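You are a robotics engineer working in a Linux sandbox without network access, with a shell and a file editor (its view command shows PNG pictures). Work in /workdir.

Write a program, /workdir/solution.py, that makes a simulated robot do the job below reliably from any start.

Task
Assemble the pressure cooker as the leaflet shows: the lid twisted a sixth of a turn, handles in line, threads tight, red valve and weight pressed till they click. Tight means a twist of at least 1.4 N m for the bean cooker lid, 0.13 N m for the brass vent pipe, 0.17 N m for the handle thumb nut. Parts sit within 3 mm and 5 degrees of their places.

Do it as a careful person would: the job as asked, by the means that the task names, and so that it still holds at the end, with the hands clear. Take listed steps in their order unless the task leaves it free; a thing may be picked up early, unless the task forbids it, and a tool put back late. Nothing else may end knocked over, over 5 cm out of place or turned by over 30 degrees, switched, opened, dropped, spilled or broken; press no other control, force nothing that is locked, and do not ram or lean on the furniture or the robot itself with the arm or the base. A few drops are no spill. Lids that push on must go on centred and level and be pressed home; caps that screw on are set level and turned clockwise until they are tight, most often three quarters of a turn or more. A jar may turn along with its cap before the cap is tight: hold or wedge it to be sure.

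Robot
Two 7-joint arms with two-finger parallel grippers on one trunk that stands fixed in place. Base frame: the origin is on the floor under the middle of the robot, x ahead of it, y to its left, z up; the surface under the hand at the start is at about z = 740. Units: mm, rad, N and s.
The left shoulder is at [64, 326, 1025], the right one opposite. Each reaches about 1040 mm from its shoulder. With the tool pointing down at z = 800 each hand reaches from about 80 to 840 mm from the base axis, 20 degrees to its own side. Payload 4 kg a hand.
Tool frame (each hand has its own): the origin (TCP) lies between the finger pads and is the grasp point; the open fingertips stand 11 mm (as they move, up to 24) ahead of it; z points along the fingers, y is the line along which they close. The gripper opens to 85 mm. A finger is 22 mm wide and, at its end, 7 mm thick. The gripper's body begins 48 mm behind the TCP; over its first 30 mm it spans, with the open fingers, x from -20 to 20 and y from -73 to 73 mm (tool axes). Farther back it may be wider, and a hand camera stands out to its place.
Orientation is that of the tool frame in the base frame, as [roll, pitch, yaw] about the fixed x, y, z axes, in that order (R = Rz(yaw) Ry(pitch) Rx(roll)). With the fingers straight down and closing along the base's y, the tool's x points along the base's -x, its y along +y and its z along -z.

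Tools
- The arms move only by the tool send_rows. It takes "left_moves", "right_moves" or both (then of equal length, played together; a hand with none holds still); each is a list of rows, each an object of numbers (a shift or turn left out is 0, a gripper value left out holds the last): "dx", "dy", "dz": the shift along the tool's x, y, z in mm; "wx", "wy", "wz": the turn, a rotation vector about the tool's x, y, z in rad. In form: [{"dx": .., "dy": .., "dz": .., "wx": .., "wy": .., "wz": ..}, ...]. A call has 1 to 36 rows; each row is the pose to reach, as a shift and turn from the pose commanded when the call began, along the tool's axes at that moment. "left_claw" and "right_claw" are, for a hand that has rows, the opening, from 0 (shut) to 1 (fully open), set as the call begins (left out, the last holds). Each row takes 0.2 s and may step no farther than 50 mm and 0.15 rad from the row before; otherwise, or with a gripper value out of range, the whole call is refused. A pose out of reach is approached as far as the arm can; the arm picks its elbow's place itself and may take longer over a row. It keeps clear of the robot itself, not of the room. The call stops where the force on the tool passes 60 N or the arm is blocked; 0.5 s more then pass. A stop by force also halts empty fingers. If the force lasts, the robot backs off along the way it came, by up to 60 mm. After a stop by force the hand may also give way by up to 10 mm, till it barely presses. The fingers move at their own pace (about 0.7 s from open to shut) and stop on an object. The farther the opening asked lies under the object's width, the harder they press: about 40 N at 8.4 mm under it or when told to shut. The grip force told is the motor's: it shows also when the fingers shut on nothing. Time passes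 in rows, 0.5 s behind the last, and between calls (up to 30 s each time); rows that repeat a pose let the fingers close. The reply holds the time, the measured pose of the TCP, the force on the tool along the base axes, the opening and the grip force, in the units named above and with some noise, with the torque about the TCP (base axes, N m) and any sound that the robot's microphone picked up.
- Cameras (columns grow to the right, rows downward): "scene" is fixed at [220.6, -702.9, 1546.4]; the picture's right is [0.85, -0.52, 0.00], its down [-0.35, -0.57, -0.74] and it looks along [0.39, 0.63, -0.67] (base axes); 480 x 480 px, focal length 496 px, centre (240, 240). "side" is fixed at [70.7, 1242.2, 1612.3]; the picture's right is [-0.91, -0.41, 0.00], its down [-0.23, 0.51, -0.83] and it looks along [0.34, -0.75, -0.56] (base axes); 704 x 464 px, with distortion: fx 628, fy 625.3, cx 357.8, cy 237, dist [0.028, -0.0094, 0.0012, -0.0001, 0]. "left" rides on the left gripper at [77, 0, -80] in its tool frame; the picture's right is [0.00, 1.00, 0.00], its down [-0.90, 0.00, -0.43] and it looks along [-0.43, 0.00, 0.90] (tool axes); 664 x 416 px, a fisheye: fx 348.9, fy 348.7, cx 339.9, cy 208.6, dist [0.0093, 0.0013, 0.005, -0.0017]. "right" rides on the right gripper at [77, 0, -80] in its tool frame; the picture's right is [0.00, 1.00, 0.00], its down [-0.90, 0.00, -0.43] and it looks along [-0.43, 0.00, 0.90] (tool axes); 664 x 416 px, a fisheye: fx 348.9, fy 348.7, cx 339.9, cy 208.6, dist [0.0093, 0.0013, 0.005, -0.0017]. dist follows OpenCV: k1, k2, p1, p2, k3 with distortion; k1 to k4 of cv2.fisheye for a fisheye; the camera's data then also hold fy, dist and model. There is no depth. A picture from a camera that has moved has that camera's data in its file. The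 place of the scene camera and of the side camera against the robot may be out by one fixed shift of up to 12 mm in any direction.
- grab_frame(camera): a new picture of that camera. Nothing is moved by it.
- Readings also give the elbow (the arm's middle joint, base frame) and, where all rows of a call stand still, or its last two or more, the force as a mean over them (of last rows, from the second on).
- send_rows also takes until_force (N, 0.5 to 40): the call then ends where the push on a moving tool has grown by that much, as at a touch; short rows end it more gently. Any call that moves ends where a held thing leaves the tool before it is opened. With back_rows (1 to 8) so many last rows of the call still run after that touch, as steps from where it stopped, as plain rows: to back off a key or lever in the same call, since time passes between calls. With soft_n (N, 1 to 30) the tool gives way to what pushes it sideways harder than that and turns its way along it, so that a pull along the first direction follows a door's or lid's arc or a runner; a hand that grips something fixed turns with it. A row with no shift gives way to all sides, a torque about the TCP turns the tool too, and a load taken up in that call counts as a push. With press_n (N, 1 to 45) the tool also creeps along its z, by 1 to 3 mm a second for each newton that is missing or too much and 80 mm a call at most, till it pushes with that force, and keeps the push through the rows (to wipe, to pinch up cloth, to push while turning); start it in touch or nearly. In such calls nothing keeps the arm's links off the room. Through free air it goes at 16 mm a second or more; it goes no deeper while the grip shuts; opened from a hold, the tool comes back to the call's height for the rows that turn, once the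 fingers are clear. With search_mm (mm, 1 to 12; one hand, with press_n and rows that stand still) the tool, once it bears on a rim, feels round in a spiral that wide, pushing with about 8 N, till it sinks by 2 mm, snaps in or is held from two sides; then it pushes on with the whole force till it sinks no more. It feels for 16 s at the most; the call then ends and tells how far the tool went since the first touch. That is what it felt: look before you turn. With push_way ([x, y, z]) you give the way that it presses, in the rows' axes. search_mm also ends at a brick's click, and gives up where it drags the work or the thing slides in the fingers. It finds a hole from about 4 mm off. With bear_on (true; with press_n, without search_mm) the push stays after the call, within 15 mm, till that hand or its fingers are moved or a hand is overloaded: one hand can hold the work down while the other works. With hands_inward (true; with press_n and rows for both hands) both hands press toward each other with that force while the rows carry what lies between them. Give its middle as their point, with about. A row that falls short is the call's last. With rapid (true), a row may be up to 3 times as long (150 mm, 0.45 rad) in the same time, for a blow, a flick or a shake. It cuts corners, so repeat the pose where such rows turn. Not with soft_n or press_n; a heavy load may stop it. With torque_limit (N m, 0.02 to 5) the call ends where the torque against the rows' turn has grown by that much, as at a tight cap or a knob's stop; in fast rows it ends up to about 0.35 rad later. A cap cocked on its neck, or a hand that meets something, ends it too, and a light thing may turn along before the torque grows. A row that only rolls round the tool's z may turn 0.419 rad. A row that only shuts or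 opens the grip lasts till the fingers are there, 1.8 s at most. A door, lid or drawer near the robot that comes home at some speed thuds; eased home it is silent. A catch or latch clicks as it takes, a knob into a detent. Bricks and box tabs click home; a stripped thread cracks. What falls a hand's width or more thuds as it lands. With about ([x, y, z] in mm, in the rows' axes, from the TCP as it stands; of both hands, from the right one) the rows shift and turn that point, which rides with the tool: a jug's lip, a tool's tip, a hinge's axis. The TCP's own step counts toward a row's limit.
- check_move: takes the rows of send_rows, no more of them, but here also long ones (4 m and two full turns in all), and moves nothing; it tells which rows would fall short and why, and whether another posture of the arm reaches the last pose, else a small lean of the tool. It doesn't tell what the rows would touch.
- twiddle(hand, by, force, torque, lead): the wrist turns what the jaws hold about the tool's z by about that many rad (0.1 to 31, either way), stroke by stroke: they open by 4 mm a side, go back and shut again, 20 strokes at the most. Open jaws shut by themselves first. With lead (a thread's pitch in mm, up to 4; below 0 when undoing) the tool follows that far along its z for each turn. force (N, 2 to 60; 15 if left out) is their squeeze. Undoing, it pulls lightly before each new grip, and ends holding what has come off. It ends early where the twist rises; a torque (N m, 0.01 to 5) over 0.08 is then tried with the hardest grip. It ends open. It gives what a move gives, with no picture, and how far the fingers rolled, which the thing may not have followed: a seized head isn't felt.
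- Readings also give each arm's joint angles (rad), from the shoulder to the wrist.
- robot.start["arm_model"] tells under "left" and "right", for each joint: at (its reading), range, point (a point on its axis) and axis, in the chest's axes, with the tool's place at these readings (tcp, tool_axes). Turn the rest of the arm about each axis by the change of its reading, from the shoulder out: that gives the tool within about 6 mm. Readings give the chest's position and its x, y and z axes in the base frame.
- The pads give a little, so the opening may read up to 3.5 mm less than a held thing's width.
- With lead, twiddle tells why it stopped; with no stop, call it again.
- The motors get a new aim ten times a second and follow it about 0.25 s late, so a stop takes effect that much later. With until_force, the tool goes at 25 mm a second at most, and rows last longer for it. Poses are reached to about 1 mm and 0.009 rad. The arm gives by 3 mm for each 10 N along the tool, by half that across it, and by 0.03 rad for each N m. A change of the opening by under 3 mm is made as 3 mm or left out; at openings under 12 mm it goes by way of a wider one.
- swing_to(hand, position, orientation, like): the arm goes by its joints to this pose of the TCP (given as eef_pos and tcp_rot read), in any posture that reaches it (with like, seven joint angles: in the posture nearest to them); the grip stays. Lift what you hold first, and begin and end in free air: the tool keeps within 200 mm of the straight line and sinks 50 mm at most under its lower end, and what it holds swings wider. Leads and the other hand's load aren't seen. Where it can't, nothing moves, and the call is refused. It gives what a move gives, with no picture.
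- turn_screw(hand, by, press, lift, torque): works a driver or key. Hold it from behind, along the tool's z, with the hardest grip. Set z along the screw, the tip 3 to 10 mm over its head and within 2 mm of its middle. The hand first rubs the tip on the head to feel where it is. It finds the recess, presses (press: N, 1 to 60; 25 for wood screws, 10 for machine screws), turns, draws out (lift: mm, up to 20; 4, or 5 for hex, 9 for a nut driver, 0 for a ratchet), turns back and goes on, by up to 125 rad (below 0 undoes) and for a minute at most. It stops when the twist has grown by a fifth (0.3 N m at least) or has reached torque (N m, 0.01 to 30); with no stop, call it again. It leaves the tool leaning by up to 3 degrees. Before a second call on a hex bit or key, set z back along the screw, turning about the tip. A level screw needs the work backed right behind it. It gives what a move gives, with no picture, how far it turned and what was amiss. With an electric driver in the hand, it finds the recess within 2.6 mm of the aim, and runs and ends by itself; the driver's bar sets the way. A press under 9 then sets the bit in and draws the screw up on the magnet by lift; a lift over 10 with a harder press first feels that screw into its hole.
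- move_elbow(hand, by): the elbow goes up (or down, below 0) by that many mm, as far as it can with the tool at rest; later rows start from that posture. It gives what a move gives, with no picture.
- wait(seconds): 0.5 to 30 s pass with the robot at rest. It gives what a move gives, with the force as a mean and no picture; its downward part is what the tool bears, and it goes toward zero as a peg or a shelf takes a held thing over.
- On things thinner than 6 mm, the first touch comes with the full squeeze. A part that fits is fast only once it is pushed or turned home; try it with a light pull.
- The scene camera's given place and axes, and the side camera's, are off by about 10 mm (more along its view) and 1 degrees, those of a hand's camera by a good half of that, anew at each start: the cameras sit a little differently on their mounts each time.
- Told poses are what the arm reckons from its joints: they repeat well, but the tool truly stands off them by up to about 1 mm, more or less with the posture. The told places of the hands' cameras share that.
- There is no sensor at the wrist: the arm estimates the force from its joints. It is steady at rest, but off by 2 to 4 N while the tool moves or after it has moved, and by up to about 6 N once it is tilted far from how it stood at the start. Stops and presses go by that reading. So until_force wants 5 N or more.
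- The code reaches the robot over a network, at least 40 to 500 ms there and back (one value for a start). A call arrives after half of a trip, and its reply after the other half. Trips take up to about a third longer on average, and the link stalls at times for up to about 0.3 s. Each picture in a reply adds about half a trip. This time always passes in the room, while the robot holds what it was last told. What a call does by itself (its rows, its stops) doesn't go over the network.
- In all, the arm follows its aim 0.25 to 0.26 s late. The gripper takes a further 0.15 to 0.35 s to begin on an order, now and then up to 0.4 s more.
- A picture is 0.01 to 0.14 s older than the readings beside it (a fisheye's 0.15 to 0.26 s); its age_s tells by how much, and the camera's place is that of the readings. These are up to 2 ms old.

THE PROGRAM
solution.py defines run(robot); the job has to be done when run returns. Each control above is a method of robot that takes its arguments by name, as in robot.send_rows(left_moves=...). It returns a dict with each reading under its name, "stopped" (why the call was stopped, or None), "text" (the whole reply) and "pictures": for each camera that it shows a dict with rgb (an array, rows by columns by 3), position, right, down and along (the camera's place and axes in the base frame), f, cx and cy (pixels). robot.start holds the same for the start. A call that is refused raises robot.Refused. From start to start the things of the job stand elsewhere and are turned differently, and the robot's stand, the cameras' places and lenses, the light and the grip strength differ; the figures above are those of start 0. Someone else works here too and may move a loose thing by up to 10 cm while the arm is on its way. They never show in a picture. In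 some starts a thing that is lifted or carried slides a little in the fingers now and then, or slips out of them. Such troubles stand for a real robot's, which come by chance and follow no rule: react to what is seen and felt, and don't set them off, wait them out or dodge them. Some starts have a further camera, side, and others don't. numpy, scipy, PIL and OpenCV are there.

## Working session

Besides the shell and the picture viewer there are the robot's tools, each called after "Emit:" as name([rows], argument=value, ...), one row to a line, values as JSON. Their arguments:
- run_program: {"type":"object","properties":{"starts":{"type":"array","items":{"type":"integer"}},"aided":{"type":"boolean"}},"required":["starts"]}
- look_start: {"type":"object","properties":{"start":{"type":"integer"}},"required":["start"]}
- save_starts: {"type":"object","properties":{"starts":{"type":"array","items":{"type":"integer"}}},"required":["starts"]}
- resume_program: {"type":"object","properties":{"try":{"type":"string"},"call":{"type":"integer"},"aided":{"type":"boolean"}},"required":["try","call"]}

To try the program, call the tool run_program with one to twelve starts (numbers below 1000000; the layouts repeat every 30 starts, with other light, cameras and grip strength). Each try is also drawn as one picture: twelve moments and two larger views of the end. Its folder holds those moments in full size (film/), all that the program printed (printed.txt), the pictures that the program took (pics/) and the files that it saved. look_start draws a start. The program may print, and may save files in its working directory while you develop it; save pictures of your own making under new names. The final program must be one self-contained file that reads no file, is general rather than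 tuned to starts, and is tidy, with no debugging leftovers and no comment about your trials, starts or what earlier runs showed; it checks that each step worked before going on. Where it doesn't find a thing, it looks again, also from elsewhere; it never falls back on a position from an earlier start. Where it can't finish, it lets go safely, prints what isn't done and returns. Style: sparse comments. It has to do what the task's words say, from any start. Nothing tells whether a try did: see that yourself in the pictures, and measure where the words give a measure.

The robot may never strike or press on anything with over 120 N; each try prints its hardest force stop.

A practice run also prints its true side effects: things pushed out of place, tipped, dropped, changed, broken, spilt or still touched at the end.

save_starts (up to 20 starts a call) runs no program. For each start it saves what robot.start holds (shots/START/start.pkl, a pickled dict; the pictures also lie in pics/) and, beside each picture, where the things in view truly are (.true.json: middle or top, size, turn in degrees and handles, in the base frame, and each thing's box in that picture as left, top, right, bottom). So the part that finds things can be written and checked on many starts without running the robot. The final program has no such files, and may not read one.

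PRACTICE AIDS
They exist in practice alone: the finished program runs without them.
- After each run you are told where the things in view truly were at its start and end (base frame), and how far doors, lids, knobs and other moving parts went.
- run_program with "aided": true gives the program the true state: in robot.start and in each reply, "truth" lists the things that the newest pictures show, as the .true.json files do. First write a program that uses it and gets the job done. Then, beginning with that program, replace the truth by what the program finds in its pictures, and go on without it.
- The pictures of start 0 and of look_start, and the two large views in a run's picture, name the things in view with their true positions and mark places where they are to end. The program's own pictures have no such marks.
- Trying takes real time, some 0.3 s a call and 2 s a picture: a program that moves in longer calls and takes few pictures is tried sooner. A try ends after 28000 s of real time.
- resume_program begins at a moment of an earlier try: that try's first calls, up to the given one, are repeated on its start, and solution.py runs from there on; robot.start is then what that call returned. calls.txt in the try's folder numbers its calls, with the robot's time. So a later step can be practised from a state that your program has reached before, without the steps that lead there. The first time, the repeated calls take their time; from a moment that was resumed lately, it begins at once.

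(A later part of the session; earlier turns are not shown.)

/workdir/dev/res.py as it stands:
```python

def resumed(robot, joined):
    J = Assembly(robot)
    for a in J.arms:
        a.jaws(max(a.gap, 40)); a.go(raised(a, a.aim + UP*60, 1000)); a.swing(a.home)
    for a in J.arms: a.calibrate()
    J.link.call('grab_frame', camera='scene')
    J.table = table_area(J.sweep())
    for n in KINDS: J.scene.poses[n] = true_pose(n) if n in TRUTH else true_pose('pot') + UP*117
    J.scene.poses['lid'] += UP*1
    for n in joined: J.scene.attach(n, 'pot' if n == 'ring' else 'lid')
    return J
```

```bash
cd /workdir/dev; wc -l p[1-9]_*.py dbg.py full.py res.py; cat mk.sh; cat L; cat p9_job.py
```

```text
  106 p1_geom.py
  105 p2_shape.py
  220 p3_view.py
  117 p4_models.py
  192 p5_arm.py
  164 p6_scene.py
  131 p7_look.py
  267 p8_handle.py
  380 p9_job.py
   44 dbg.py
   61 full.py
   12 res.py
 1799 total
cd /workdir; cat dev/p[1-9]_*.py dev/dbg.py dev/$1.py > solution.py; python3 -m py_compile solution.py
#!/bin/sh
# L run start [from to] : steps only, or all calls between two numbers
f=$(ls -d /workdir/runs/*$1_start$2)/log.txt
if [ -z "$3" ]; then grep -v '^  #' $f | cut -c1-${W:-150}
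else awk -v a=$3 -v b=$4 '/^  #/{n=substr($1,2)+0} n>=a && n<=b' $f | sed 's/stopped in row/row/; s/ (left hand)//; s/ (right hand)//; s/left_//; s/right_//; s/{.stopped.*//; s/,.push_way[^]]*]//' | { [ -n "$S" ] && grep -v '^  #' || cat; } | cut -c1-${W:-170}; fi


# ---------------------------------------------------------------- the job

LID_TURN, LID_TORQUE = 60 * DEG, 2.1
SNAPPING, SAG = ("valve", "weight"), 0.12
AHEAD = np.array([10.0, 0, 0])

# Where a part goes on the lid: how far along it, the height of the rim or stud that it must pass, how much lower it
# has surely done so, its height at home, and the twist with which it is screwed on.
Seat = collections.namedtuple("Seat", "x top entry home torque")
SEATS = {
    "handle": Seat(STUD_X, 65.7, 6, PLATE_TOP, 0), "nut": Seat(STUD_X, 65.7, 3, 53.4, 0.3),
    "valve": Seat(SOCKET_X, 39.1, -2, 31.5, 0), "washer": Seat(0, 53, 3, BOSS_TOP, 0),
    "pipe": Seat(0, 53, 2.3, 44.3, 0.28), "weight": Seat(0, 80.3, 6, 58.5, 0),
}
PROBES = [(0, 0), (0, 4), (0, 0)] + [r * way(a * DEG)[:2] for r, step in ((1.3, 60), (2.5, 40)) for a in range(0, 360, step)]


def seat_poses(place, any_yaw=True):
    return [place @ level([0, 0, 0], yaw) for yaw in np.arange(0, 360, 15 if any_yaw else 360) * DEG]


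def bracket_grip(lid):
    return hand(lid([72, 0, 28.5 + tip_reach(21)]), lid.yaw)


def pot_grip(pot):
    return hand(pot([222, 0, 104]), pot.yaw, -25 * DEG)


def handle_grip(lid):
    return hand(lid([225, 0, 55]), lid.yaw, -35 * DEG)


class Assembly(Handler):
    clicks_before = 0

    @property
    def host(self):
        """What stands for the pot: the lid, once the two are one."""
        return "lid" if "pot" in self.scene.joined else "pot"

    @staticmethod
    def can_mount(arm, name, pot, pitch=20 * DEG):
        p = pot([SEATS[name].x, 0, LID_Z + SEATS[name].home + HOLDS[name].tips + 70])
        return arm.reaches(hand(p, arm.bearing(p), 0 if name in PLUMB else pitch))

    def workable(self, pot):
        """Whether the arms reach all that is left to do on a pot that stands so."""
        grips = [bracket_grip(pot @ level(UP * LID_Z, yaw)) + UP * 25 for yaw in (LID_TURN, 0)]
        if self.host == "pot" and not (self.left.reaches(*grips) and self.right.reaches(pot_grip(pot) + UP * 50)):
            return False
        screwed = [name for name, seat in SEATS.items() if seat.torque and name not in self.scene.joined]
        if not all(self.can_mount(self.left, name, pot) and self.right.reaches(handle_grip(pot) + UP * (LID_Z + 55))
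                   for name in screwed):
            return False
        return all(any(self.can_mount(arm, name, pot) for arm in self.arms) for name in SEATS if name not in self.scene.joined)

    def hindrances(self, now, goal, others):
        """What sliding the pot to a goal costs, and the things that are to be taken out of its way first."""
        shift, cost, blockers = (goal.p - now.p)[:2], 0, []
        for name, points in others.items():
            off = points[:, :2] - now.p[:2]
            along = np.clip(off @ shift / (shift @ shift + 1e-9), 0, 1)
            swept = np.linalg.norm(off - along[:, None] * shift, axis=1).min()
            hit = swept < min(104, np.linalg.norm(off, axis=1).min() - 1)
            if name in SEATS:
                x, y, _ = goal.inv(self.scene.poses[name]([HOLDS[name].along, 0, 0]))
                hit |= min(math.hypot(x, y) - 107, math.hypot(max(abs(x - 175) - 70, 0), y) - 15) < 60
                arm = min(self.arms, key=lambda arm: arm.span(points[0]))
                cost += 200 * (not self.can_mount(arm, name, goal + AHEAD)) + 15 * (not self.can_mount(arm, name, goal, 0))
            if hit:
                cost += {"board": 3000, "lid": 300, "ring": 300, "washer": 300}.get(name, 60)
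                blockers += [name] * (name != "board")
        return cost, blockers

    def plan_pot(self):
        """The best place for the pot, and the things to be taken out of its way."""
        scene, best = self.scene, (math.inf, None, [])
        now = level(at(scene.poses[self.host].p, TABLE), scene.poses[self.host].yaw)
        others = {name: scene.cloud(name)[::3] for name in scene.poses if name != self.host}
        moves = grid((260, 13), (220, 13), (30 * (self.host == "pot"), 15))
        efforts = 0.3 * np.hypot(*moves.T[:2]) + 2 * np.abs(moves[:, 2]) + 150 * moves.any(1)
        for effort, (x, y, yaw) in zip(np.sort(efforts), moves[np.argsort(efforts)]):
            goal = level(now.p + [x, y, 0], now.yaw + yaw * DEG)
            if effort < best[0] and goal.p[0] > self.table[0, 0] + 85 and self.workable(goal + AHEAD * (effort > 0)):
                cost, blockers = self.hindrances(now, goal, others)
                best = min(best, (effort + cost, goal, blockers), key=lambda plan: plan[0])
        if best[1] is None:
            raise Trouble("there is no place for the pot that both arms reach")
        return best[1:]

    def plan_drag(self, goal):
        """A grip at the side that leads when the pot is slid."""
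        name, pose, choices = self.host, self.scene.poses[self.host], []
        for grip, arm in itertools.product(plain_grips(name, pose), self.arms):
            end = (goal + UP * (pose.p[2] - TABLE)) @ pose.inv @ grip
            side = unit(at(end.p - goal.p, 0))
            if side @ way(goal.yaw) < 0.7 and arm.reaches(end, end + UP * 50):
                choices.append((40 * side @ unit(at(goal.p - pose.p, 0)) - arm.strain(grip), arm, grip, HOLDS[name].width))
        return self.best_grip(name, choices)

    def place_pot(self):
        """Slides the pot to where both arms can work on it."""
        scene, name = self.scene, self.host
        if name not in scene.poses:
            self.locate(name)
        for _ in range(4):
            goal, blockers = self.plan_pot()
            shift = at(goal.p - scene.poses[name].p, 0)
            self.reserved = np.concatenate([goal(SHAPES["pot"].cloud[::4]) - shift * s for s in np.linspace(0, 1, 6)])
            for other in blockers:
                if self.plan_shift(other):
                    self.shift(other)
            self.reserved = self.reserved[:0]
            if norm(shift) < 1 and abs(wrap(goal.yaw - scene.poses[name].yaw)) < DEG:
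                return
            plan = self.reach_for(name, lambda: self.plan_drag(goal))
            arm, held = plan.arm, plan.arm.load.pose
            arm.move((goal + UP * ((arm.aim @ held).p[2] - TABLE)) @ held.inv, step=5, pivot=held.p, until_force=25)
            self.release(arm, plan.width + 20, arm.pose @ held)
            self.locate(name)
        raise Trouble("the pot did not stay where it was put")

    def ready_pot(self):
        pose = self.scene.poses.get(self.host) or self.locate(self.host)
        if not self.workable(level(at(pose.p, TABLE), pose.yaw)):
            self.place_pot()
        return self.scene.poses[self.host]

    def aim_load(self, arm, seats, height):
        """Brings the load over one of its seats. Gives the tool pose that puts it there."""
        for _ in range(2):
            seat = self.best_seat(arm, arm.load.pose, seats)
            if seat is None:
                raise Trouble(f"the place of the {arm.load.name} is out of reach")
            self.travel(arm, raised(arm, seat @ arm.load.pose.inv + UP * height, 0))
            before, held = arm.load.pose, self.check_load(arm)
            if norm(before.p - held.p) < 3:
                break
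        return seat @ held.inv

    def feel(self, arm, tools, top, entry):
        """Lowers the load gently at one tool pose after the other till it passes what lies top above it."""
        tops = []
        for tool in tools:
            arm.approach(tool + UP * (max(tops, default=top) + 3))
            arm.move(tool - UP * 3, step=1.5, until_force=6, settle=0)
            height = arm.pose.p[2] - tool.p[2]
            if not self.holds(arm):
                break
            if height < max(tops, default=top) - entry:
                return height
            tops.append(height)
            arm.go(arm.aim + UP * 5, step=5)
        raise Trouble(f"the {arm.load.name} did not go on")

    def seal(self):
        scene = self.scene
        arm = self.fetch("ring", seat_poses(self.ready_pot() + UP * POT_LEDGE))
        pot = self.locate("pot", arm)
        tool = self.aim_load(arm, seat_poses(pot + UP * POT_LEDGE), 35)
        tool += UP * max(0.5, pot.p[2] + POT_TOP + 0.8 - lowest(tool, arm.gap))
        arm.approach(tool + UP * 9)
        arm.move(tool, step=1.5, until_force=6)
        self.release(arm, 22, pot + UP * POT_LEDGE)
        pot = self.locate("pot", arm)
        ring, score = scene.rate("ring", pot + UP * POT_LEDGE, self.views, FREE)
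        scene.poses["ring"] = ring
        if score < 0.15 or ring.tilt > 1.2 * DEG or norm(ring.p - pot.p - UP * POT_LEDGE) > 2.5:
            raise Trouble("the ring does not lie on the ledge")
        scene.attach("ring", "pot")

    def lid_is_on(self):
        lid, pot = self.scene.poses.get("lid"), self.scene.poses.get("pot")
        return bool(lid and pot) and norm((lid.p - pot.p)[:2]) < 4 and abs(lid.p[2] - pot.p[2] - LID_Z) < 3.5

    def set_lid(self):
        self.ready_pot()
        seat = self.locate("pot", self.left) @ level(UP * LID_Z, LID_TURN)
        arm = self.fetch("lid", [seat])
        tool = self.aim_load(arm, [seat], 35)
        tools = [tool.turned(UP * yaw * DEG) + np.r_[shift, 0] for shift, yaw in
                 (((0, 0), 0), ((0, 0), 2), ((0, 0), -2), ((2, 0), 0), ((-2, 0), 0), ((0, 2), 0), ((0, -2), 0))]
        self.feel(arm, tools, 7, 3.5)
        self.release(arm, 25, arm.pose @ arm.load.pose)

    def view_closed_pot(self):
        """Finds the lid, and the pot under it by its handle. Gives the angle from the one to the other."""
        scene, pot = self.scene, self.scene.poses["pot"]
        lid = self.locate("lid", self.left, [70, -40 * math.sin(scene.poses["lid"].yaw - pot.yaw), 115])
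        if abs(lid.p[2] - TABLE - LID_Z) < 3.5:
            poses = [level(at(lid.p, TABLE), pot.yaw + yaw * DEG) for yaw in (0, -2, 2, -4, 4)]
            slack = (0.3, 0.3, 0.3, 1e-4, 1e-4, 0.1)
            scene.poses["pot"] = max((scene.rate("pot", pose, self.views, slack) for pose in poses), key=lambda t: t[1])[0]
        if not self.lid_is_on():
            raise Trouble("the lid does not sit on the pot")
        return wrap(lid.yaw - scene.poses["pot"].yaw)

    def clamp(self, arm, name, grip_of, width):
        """Shuts a hand on the closed pot, at a place given by the pose of the lid or the pot."""
        known = self.scene.poses[name]
        self.travel(arm, raised(arm, grip_of(known) + UP * 55, 0), width + 22, alone=arm is self.right)
        pose, score = self.scene.rate(name, known, [arm.look()], (2, 2, 0.1, 1e-4, 1e-4, 0.02), (6, 3, 2))
        grip = grip_of(pose if name == "lid" and score > KINDS[name].least else known)
        arm.go(grip + UP * 35, step=15)
        arm.move(grip, step=4, until_force=9)
        if norm(arm.pose.p - grip.p) > 3 or abs(arm.jaws(0) - width) > 4:
            raise Trouble(f"the {arm.name} hand has no hold on the {name}")

    def unclamp(self, opening):
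        self.left.jaws(opening)
        self.right.jaws(52)
        for arm in self.arms:
            arm.go(arm.aim + UP * 25, raised(arm, arm.aim + UP * 60, 0), step=12)

    def twist_lid(self):
        """The right hand holds the pot by its handle while the left one turns the lid by its bracket."""
        scene, left = self.scene, self.left
        self.clamp(self.right, "pot", pot_grip, 29)
        self.clamp(left, "lid", bracket_grip, 21)
        lid, tight = scene.poses["lid"], False
        to_go, about = wrap(lid.yaw - scene.poses["pot"].yaw), left.pose.inv(at(lid.p, left.pose.p[2]))
        while to_go > -0.3 and not tight:
            step, more = 0.14 if to_go > 0.45 else 0.05, {"press_n": 8} if to_go > 0.65 else {}
            reply = left.send([row(vector=UP * step / 2)] + [row(vector=UP * step)] * 5, about=about.tolist(), **more)
            twist = left.read("moment")[2] + np.cross(left.pose.p - lid.p, left.read("mean force"))[2] / 1000
            to_go, tight = to_go - step, abs(twist) > LID_TORQUE
            if reply["stopped"]:
                break
        scene.poses["lid"] = level(lid.p, scene.poses["pot"].yaw + max(to_go, 0))
        self.unclamp(42)
        return tight

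    def close(self):
        if not self.lid_is_on():
            self.set_lid()
        self.view_closed_pot()
        if not (self.twist_lid() and abs(self.view_closed_pot()) < 3.5 * DEG):
            raise Trouble("the lid is not tight with the handles in line")
        self.scene.attach("pot", "lid")

    def miss(self, name):
        """How far a part is beside its seat and above it."""
        lid, pose, seat = self.scene.poses.get("lid"), self.scene.poses.get(name), SEATS[name]
        if not (lid and pose):
            return math.inf, math.inf
        pose = lid.inv @ righted(name, pose)
        askew = pose.tilt > 5 * DEG or name == "handle" and abs(pose.yaw) > 3 * DEG
        return math.inf if askew else math.hypot(pose.p[0] - seat.x, pose.p[1]), pose.p[2] - seat.home

    def insert(self, name):
        """Brings a part onto its stud or into its socket. Gives the arm, which still holds it."""
        seat = SEATS[name]
        home, top = level([seat.x, 0, seat.home]), seat.top - seat.home
        arm = self.fetch(name, seat_poses(self.ready_pot() @ home, name != "handle"))
        lid = self.locate("lid", arm, [seat.x + HOLDS[name].along, 0, seat.top + 10 + HOLDS[name].tips])
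        tool = self.aim_load(arm, seat_poses(lid @ home, name != "handle"), top + 14)
        height = self.feel(arm, [tool + level(UP, tool.yaw).R[:, :2] @ probe for probe in PROBES], top, seat.entry)
        if name == "handle" and height > 5:
            tool = Pose(at(arm.pose.p, tool.p[2]), tool.R)
            tools = [tool.turned(UP * yaw * DEG, lid(home.p)) for yaw in (1, -1, 2, -2, 3, -3)]
            self.feel(arm, tools, height, 5)
        return arm

    def twiddle(self, arm, by):
        """Runs a thread down lightly. Tells whether it has met resistance."""
        stopped = self.link.call("twiddle", hand=arm.name, by=by, force=15, torque=0.08, lead=1.0)["stopped"]
        arm.aim = arm.pose
        return bool(stopped)

    @staticmethod
    def wrench(arm, torque, opening):
        """One firm stroke in small steps. Tells whether the twist has grown by the torque."""
        def step():
            arm.send([row(vector=UP * 0.05)] * 3)
            return arm.read("moment")[2]

        arm.go(hand(arm.aim.p, arm.bearing(arm.aim.p) + 0.9), opening=opening)
        idle = np.mean([step() for _ in range(5)])
        arm.jaws(0)
        twists = [idle] * 3
        while len(twists) < 30 and np.mean(twists[-4:]) < idle + torque:
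            twists.append(step())
        arm.jaws(opening)
        return np.mean(twists[-4:]) >= idle + torque

    def press(self, arm):
        """Presses the load down ever harder till it clicks, and eases off."""
        clicks = self.link.clicks
        push = (unit(-UP - SAG * way(arm.bearing(arm.aim.p))) @ arm.aim.R).tolist()
        for force in (12, 20, 30, 38, 45):
            if self.link.clicks == clicks:
                arm.rest(6, press_n=force, push_way=push)
        arm.rest(6, press_n=2, push_way=push)

    def fasten(self, arm):
        """Starts the load's thread or presses it home, if it needs that, and lets go."""
        name = arm.load.name
        seat, home = SEATS[name], self.scene.poses["lid"] @ level([SEATS[name].x, 0, SEATS[name].home])
        if seat.torque:
            self.twiddle(arm, 10)
        elif name in SNAPPING:
            self.press(arm)
            if self.link.clicks == self.clicks_before and (arm.pose @ self.check_load(arm)).p[2] > home.p[2] + 3.5:
                raise Trouble(f"the {name} did not click")
        self.release(arm, HOLDS[name].width + 16, home + UP * 3 * bool(seat.torque))

    def view_part(self, name, arm):
        """Finds a part that has been put on the lid."""
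        scene, seat = self.scene, SEATS[name]
        above = np.clip(self.miss(name)[1], 0, 6)
        guess = self.locate("lid", arm, [seat.x, 0, seat.top + 25]) @ level([seat.x, 0, seat.home + above])
        found = [scene.rate(name, guess, self.views, FREE, (4, 3, 2))]
        if name in SMALL:
            found.append(scene.match(name, middle(name, guess), 0, self.views))
        scene.poses[name], score = max(found, key=lambda t: t[1])
        if score < 0.5 * KINDS[name].least:
            self.locate(name, arm)

    def tighten(self, name):
        """The right hand holds the cooker by the lid's handle while the left one screws a part tight."""
        scene, seat, hold = self.scene, SEATS[name], HOLDS[name]
        height = seat.home + self.miss(name)[1] + hold.tips + tip_reach(hold.width)
        self.clamp(self.right, "lid", handle_grip, 30)
        self.clamp(self.left, "lid", lambda lid: hand(lid([seat.x, 0, height]), self.left.bearing(lid.p)), hold.width)
        tight = any(self.twiddle(self.left, 20) and self.wrench(self.left, seat.torque, hold.width + 16) for _ in range(5))
        scene.poses[name] = scene.poses["lid"] @ level([seat.x, 0, seat.home])
        self.unclamp(hold.width + 16)
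        if not tight:
            raise Trouble(f"the {name} did not get tight")

    def is_on(self, name):
        beside, above = self.miss(name)
        return beside < 2.5 and above < SEATS[name].top - SEATS[name].home - 1

    def mount(self, name):
        scene, arm = self.scene, self.left
        if not (self.is_on(name) and (SEATS[name].torque or name in SNAPPING)):
            self.clicks_before = self.link.clicks
            arm = self.insert(name)
        elif name in SNAPPING and self.link.clicks == self.clicks_before:
            arm = self.reach_for(name, lambda: self.plan_take(name, [scene.poses[name]])).arm
        if arm.load:
            self.fasten(arm)
        self.view_part(name, arm)
        if SEATS[name].torque and self.is_on(name):
            self.tighten(name)
            self.view_part(name, self.left)
        beside, above = self.miss(name)
        if beside > 2 or abs(above) > 1.8 or name in SNAPPING and self.link.clicks == self.clicks_before:
            raise Trouble(f"the {name} is not home")
        scene.attach(name, "lid")

    def attempt(self, step):
        """Carries out a step, anew if it goes wrong. Tells whether it worked."""
        for _ in range(5):
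            try:
                step()
                return True
            except Trouble as trouble:
                print(f"Setback: {trouble}.")
            try:
                self.recover()
            except Trouble as trouble:
                print(f"Setback: {trouble}.")
        return False


def run(robot):
    job = Assembly(robot)
    steps = [("finding the parts", job.survey), ("placing the pot", job.place_pot), ("the ring", job.seal),
             ("the lid", job.close)] + [(f"the {name}", functools.partial(job.mount, name)) for name in SEATS]
    steps.append(("taking the hands away", job.recover))
    for k, (_, step) in enumerate(steps):
        if not job.attempt(step):
            print("Not done: " + ", ".join(what for what, _ in steps[k:]) + ".")
            return
    print("The cooker is assembled.")
```

```bash
cd /workdir/dev; cat p8_handle.py
```

```text
# ---------------------------------------------------------------- gripping

# How a thing is gripped: its width there, the heights between which the pads bear on it, the height of the
# fingertips when it is taken from straight above, and how far from its axis that is, along and across the jaws.
Hold = collections.namedtuple("Hold", "width low high tips along across")
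HOLDS = {
    "pot": Hold(15, 113, 123, 89, 0, 94), "ring": Hold(10, 0, 9.5, 2.5, 0, 93), "lid": Hold(7.2, 41.5, 53, 43.2, 0, 0),
    "handle": Hold(29.8, 0, 17.6, 2.5, 30, 0), "weight": Hold(31.6, 13.8, 27.5, 9, 0, 0),
    "valve": Hold(17.5, 7.4, 17.7, 9.5, 0, 0), "pipe": Hold(19, 0, 14, 2.5, 0, 0),
    "washer": Hold(22.4, 0, 2.7, -5, 0, 0), "nut": Hold(24.4, 0, 11.8, 2.5, 0, 0),
}
PLUMB = ("pot", "nut", "valve", "pipe")
Load = collections.namedtuple("Load", "name pose width")
Plan = collections.namedtuple("Plan", "arm grip width opening final")


def righted(name, pose):
    """The same pose with its axis upward, if the thing looks alike from both ends."""
    if name in ("nut", "washer") and pose.axis[2] < 0:
        return pose.turned(pose.R[:, 0] * math.pi, middle(name, pose))
    return pose


def pad_frames(name):
    """The places of the jaws' middle on a thing, with y along the line of closing."""
    hold = HOLDS[name]
    for yaw in np.arange(0, 360, 180 if name == "handle" else 15) * DEG:
        for across in {hold.across, -hold.across}:
            yield level([hold.along, 0, 0], yaw) @ hand([0, across, 0], 0)


def plain_grips(name, pose):
    """Grips from above on a standing thing. What would tip under a push or twist is taken with a plumb hand."""
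    hold = HOLDS[name]
    tips, centre = max(hold.tips, TABLE + 0.5 - pose.p[2]), UP * (hold.low + hold.high) / 2
    for frame in pad_frames(name) if pose.tilt < 4 * DEG else ():
        for pitch in (0,) if name in PLUMB else (0, 20 * DEG):
            tool = (frame + UP * (tips + tip_reach(hold.width))).turned(frame.R[:, 1] * pitch, frame.p + centre)
            yield level(pose.p, pose.yaw) @ (tool + UP * (tips - lowest(tool, hold.width)))


def leaning_grips(name, pose):
    """Grips across a thing's axis or on its ends: the tool's pose, the width, and how deep it lies between the pads."""
    hold, length = HOLDS[name], SHAPES[name].cloud[:, 2].max()
    if name in SMALL and 4 * DEG < pose.tilt < 176 * DEG:
        pose = Pose(pose.p, turn(UP * heading(pose.axis)) @ turn([0, pose.tilt, 0]))
    band = np.linspace(hold.low, hold.high, 7)[:, None] * UP
    ways = [(pose.R @ frame.R[:, 1], pose(frame.p + band), hold.width) for frame in pad_frames(name)]
    ways += [(pose.axis * side, pose([UP * length / 2] * 7), length) for side in (1, -1) if name in SMALL]
    for y, line, width in ways:
        down, tip = unit(y * y[2] - UP), tip_reach(width)
        for pitch in np.arange(-40, 60, 5) * DEG if abs(y[2]) < 0.3 else ():
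            R = np.c_[np.cross(y, down), y, down] @ turn([0, pitch, 0])
            for x, depth in itertools.product((-5, 0, 5), (0, 2, 4, 6, 9)):
                tool = Pose(line[3] - R @ [x, 0, tip - depth], R)
                q = (line - tool.p) @ R
                deep = np.clip(np.minimum(11 - np.abs(q[:, 0]), tip - q[:, 2]), 0, 6).mean()
                if deep > 0.12 * (hold.high - hold.low) and lowest(tool, width + 14) > TABLE + 1.2:
                    yield tool, width, deep - 4 * (width != hold.width)


def landings(load):
    """The pitches of the hand at which a load can be set down, and whether it then stands."""
    name, held, width = load
    lean = math.atan2(held.axis[0], -held.axis[2])
    tilts = {"nut": (0, 180), "washer": (0, 180)}.get(name, (0, 90, -90) if name in SMALL else (0,))
    ways = [(wrap(lean - tilt * DEG), abs(tilt) != 90) for tilt in tilts]
    for pitch, stands in ways if abs(held.axis[1]) < 0.7 else [(0, False)]:
        tool = hand(UP, 0, pitch)
        bottom = (tool @ held)(SHAPES[name].cloud[::3])[:, 2].min()
        if -41 * DEG < pitch < 61 * DEG and (name == "washer" or lowest(tool, width + 14) > bottom + 0.3):
            yield pitch, stands


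def way_in(grip):
    """The way from which a grip is approached: as nearly from above as the jaws allow."""
    y = grip.R[:, 1]
    return unit(UP - y * y[2])


class Handler(Lookout):
    def __init__(self, robot):
        super().__init__(robot)
        self.reserved = np.zeros((0, 3))

    def best_grip(self, name, choices, final=False):
        """The best of the choices (worth, arm, tool pose, width) that is in reach and has room, or None."""
        others, own, plans = Obstacles(self.scene.points(name)), Obstacles(self.scene.cloud(name)), []
        for worth, arm, grip, width in sorted(choices, key=lambda c: -c[0]):
            if plans and worth + 14 < max(plan[0] for plan in plans) or len(plans) > 60:
                break
            if not arm.reaches(grip, grip + UP * 25):
                continue
            for slack, opening in (2, width + 16), (0, width + 8):
                room = min(others.room(grip, gap, floor=0) for gap in (width, opening))
                if room > 1.2 and (name != "lid" or own.room(grip, opening) > 0.8):
                    above = min(others.room(grip + way_in(grip) * rise, opening) for rise in (20, 45, 80, 120))
                    if above > 2:
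                        plans.append((worth + slack + 1.5 * min(room, above, 8), Plan(arm, grip, width, opening, final)))
        return max(plans, key=lambda plan: plan[0])[1] if plans else None

    def plan_take(self, name, seats):
        """A grip from above with which a thing can be brought to one of its seats."""
        pose = self.scene.poses[name] = righted(name, self.scene.poses[name])
        choices = [(-arm.strain(grip), arm, grip, HOLDS[name].width) for grip in plain_grips(name, pose) for arm in self.arms
                   if arm.reaches(grip) and self.best_seat(arm, grip.inv @ pose, seats)]
        return self.best_grip(name, choices, True)

    @staticmethod
    def best_seat(arm, held, seats):
        """Of the poses that a load may be given, the one that the arm reaches with most ease, or None."""
        for seat in sorted(seats, key=lambda seat: arm.strain(seat @ held.inv)):
            if arm.reaches(seat @ held.inv, seat @ held.inv + UP * 45):
                return seat
        return None

    def plan_shift(self, name):
        """A grip with which a thing can be set down elsewhere, standing if that can be."""
        pose = self.scene.poses[name] = righted(name, self.scene.poses[name])
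        arms = [arm for arm in self.arms if arm.span(pose.p) < 950]
        grips, choices = leaning_grips(name, pose), []
        if name == "washer" and pose.tilt < 4 * DEG:
            grips = [(grip, HOLDS[name].width, 0) for grip in plain_grips(name, pose)]
        for grip, width, deep in grips:
            ends = [100 * stands - 8 * abs(pitch) for pitch, stands in landings(Load(name, grip.inv @ pose, width))]
            if ends:
                worth = max(ends) + 6 * deep - 30 * abs(grip.R[2, 1])
                choices += [(worth - arm.strain(grip), arm, grip, width) for arm in arms]
        return self.best_grip(name, choices)

    def reach_for(self, name, planner):
        """Plans a grip, has that arm look at the thing, plans anew and shuts the jaws on it. Gives the plan."""
        scene, looked = self.scene, None
        if name not in scene.poses:
            self.locate(name)
        for _ in range(6):
            plan = planner()
            if plan is None and looked:
                raise Trouble(f"no grip on the {name} was found")
            if plan is None or plan.arm is not looked:
                looked = plan.arm if plan else min(self.arms, key=lambda a: a.span(scene.poses[name].p))
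                self.locate(name, looked)
                continue
            arm, grip, width, opening, _ = plan
            known, back = scene.poses[name], way_in(grip)
            self.travel(arm, raised(arm, grip + back * 45, 0), opening)
            view, score = arm.look(), scene.rate(name, known, self.views, spans=(2,))[1]
            if not scene.holds_still(name, known, view, score):
                looked = None
                continue
            pose = scene.rate(name, known, [*self.views, view], (1, 1, 0.5, 1e-4, 1e-4, 1e-3), (3, 2))[0]
            grip += pose.p - known.p
            arm.go(grip + back * 25, step=15)
            if arm.move(grip, step=4, until_force=9)["stopped"] and norm(arm.pose.p - grip.p) > 2.5:
                raise Trouble(f"the fingers met something on their way to the {name}")
            if abs(arm.jaws(0) - width) > 3.6:
                raise Trouble(f"the jaws missed the {name}")
            held, centre = arm.pose.inv @ pose, (grip.inv @ pose).p[1]
            arm.load = Load(name, held + np.array([0, centre - held.p[1], 0]), width)
            del scene.poses[name]
            return plan
        raise Trouble(f"the {name} did not stay in its place")

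    def pick(self, name, planner):
        for other in self.scene.burdens(name) if name in self.scene.poses else ():
            self.shift(other)
        plan = self.reach_for(name, planner)
        arm = plan.arm
        arm.go(arm.aim + way_in(arm.aim) * 20, raised(arm, arm.aim + way_in(arm.aim) * 45, 0), step=10)
        if not self.holds(arm):
            raise Trouble(f"the {name} slipped out")
        return plan

    @staticmethod
    def holds(arm):
        return arm.load is not None and arm.gap > arm.load.width - 4.5

    def check_load(self, arm):
        """Sees how far the load has slid or tipped between the pads."""
        name, held, width = arm.load
        view, shape = arm.look(), SHAPES[name]
        slack = {"ring": (2, 0.3, 3, 0.03, 0.03, 1e-4), "lid": (0.5, 0.1, 3, 0.01, 0.02, 0.05),
                 "handle": (0.5, 0.05, 3, 1e-4, 0.02, 0.003)}.get(name, (0.03, 0.03, 3, 1e-4, 0.002, 1e-4))
        pose = scan(shape, arm.pose @ held, [view], np.arange(-11, 2.1, 0.5)[:, None] * UP)[1]
        pose, score = fit(shape, pose, [view], slack, (4, 3, 2), frame=level(UP, arm.pose.yaw).R)
        if not self.holds(arm) or score < 0.2:
            raise Trouble(f"the {name} is not held as it was taken")
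        arm.load = Load(name, arm.pose.inv @ pose, width)
        return arm.load.pose

    def places(self, arm, takers):
        """Tool poses that set the load down in a free place where a taker reaches it, the best first."""
        name, held, _ = arm.load
        cloud, taken = SHAPES[name].cloud, cKDTree(np.r_[self.scene.points(), self.reserved][:, :2])
        spots = grid((300, 15), (750, 15)) + [600, 0]
        spans = np.array([np.linalg.norm(spots - a.shoulder[:2], axis=1) for a in (arm, *takers)])
        strain = np.abs(spans[0] - 500) / 8 + np.maximum(spans[1:].min(0) - 600, 0)
        strain += np.linalg.norm(spots - arm.aim.p[:2], axis=1) / 15
        for pitch, stands in sorted(landings(arm.load), key=lambda t: (not t[1], abs(t[0]))):
            ranked = []
            for yaw in np.arange(0, 360, 30) * DEG:
                tool = hand([0, 0, 0], yaw, pitch)
                outline = (tool @ held)(cloud)
                tool -= at(middle(name, tool @ held), outline[:, 2].min() - TABLE)
                outline = (tool @ held)(cloud[::len(cloud) // (12 if name in SMALL else 150)])[:, :2] + spots[:, None]
                inside = np.minimum(outline - self.table[0], self.table[1] - outline).min((1, 2))
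                good = np.flatnonzero((inside > 12) & (spans[0] < 720) & (spans[1:].min(0) < 680))
                free = np.minimum(taken.query(outline[good], distance_upper_bound=90)[0].min(1), 2 * inside[good])
                bearings = np.arctan2(*(spots[good] - arm.shoulder[:2]).T[::-1])
                slant = 10 * np.abs(wrap(yaw - bearings))
                if not stands:
                    slant += 60 * np.abs(np.abs(wrap(heading((tool @ held).axis) - bearings)) - 100 * DEG)
                costs = strain[good] + slant - 2 * np.minimum(free, 80 if name in SMALL else 35)
                ranked += [(cost, tool + at(spots[k], 0)) for cost, k, f in zip(costs, good, free) if f > 8]
            yield from (tool for _, tool in sorted(ranked, key=lambda t: t[0])[:1500])

    def put(self, arm, takers=None):
        """Sets the load down on the table."""
        name, held, width = arm.load
        obstacles, opening = Obstacles(self.scene.points()), width + 14
        for tool in self.places(arm, takers or [arm]):
            if arm.reaches(tool, tool + UP * 50) and all(
                    obstacles.room(tool + UP * rise, opening, arm.load, 0) > 7 for rise in (0, 40, 80)):
                break
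        else:
            raise Trouble(f"there is no free place for the {name}")
        self.travel(arm, tool + UP * 35)
        arm.go(tool + UP * 14, step=10)
        arm.move(tool - UP * 3, step=2, until_force=5, settle=0)
        self.release(arm, opening, tool @ held)

    def release(self, arm, opening, pose):
        self.scene.poses[arm.load.name], arm.load = pose, None
        arm.jaws(opening)
        arm.go(arm.aim + UP * 20, raised(arm, arm.aim + UP * 50, 0), step=12)

    def shift(self, name, takers=None):
        self.put(self.pick(name, lambda: self.plan_shift(name)).arm, takers)

    def fetch(self, name, seats):
        """Takes a thing from straight above, after standing it up within reach if need be. Gives the arm."""
        helds = [grip.inv @ seats[0] for grip in plain_grips(name, seats[0])][:4]
        takers = [arm for arm in self.arms if any(self.best_seat(arm, held, seats) for held in helds)] or self.arms
        for _ in range(6):
            plan = self.pick(name, lambda: self.plan_take(name, seats) or self.plan_shift(name))
            if plan.final:
                return plan.arm
            self.put(plan.arm, takers)
        raise Trouble(f"the {name} could not be stood up")

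    def recover(self):
        """Frees the hands after a step has gone wrong."""
        for arm in self.arms:
            arm.rest()
            if arm.load and self.holds(arm) and arm.load.name != "pot":
                arm.move(raised(arm, arm.pose + UP * 40, 0), step=10, until_force=25)
                self.put(arm)
            elif norm(arm.aim.p - arm.home.p) > 5:
                if arm.load:
                    lost = arm.pose @ arm.load.pose
                    self.scene.poses[arm.load.name], arm.load = level(at(lost.p, TABLE), lost.yaw), None
                arm.jaws(min(85, max(arm.gap + 14, 30)))
                arm.move(arm.pose + UP * 20, raised(arm, arm.pose + UP * 60, 0), step=10)
        for arm in self.arms:
            self.park(arm)
```

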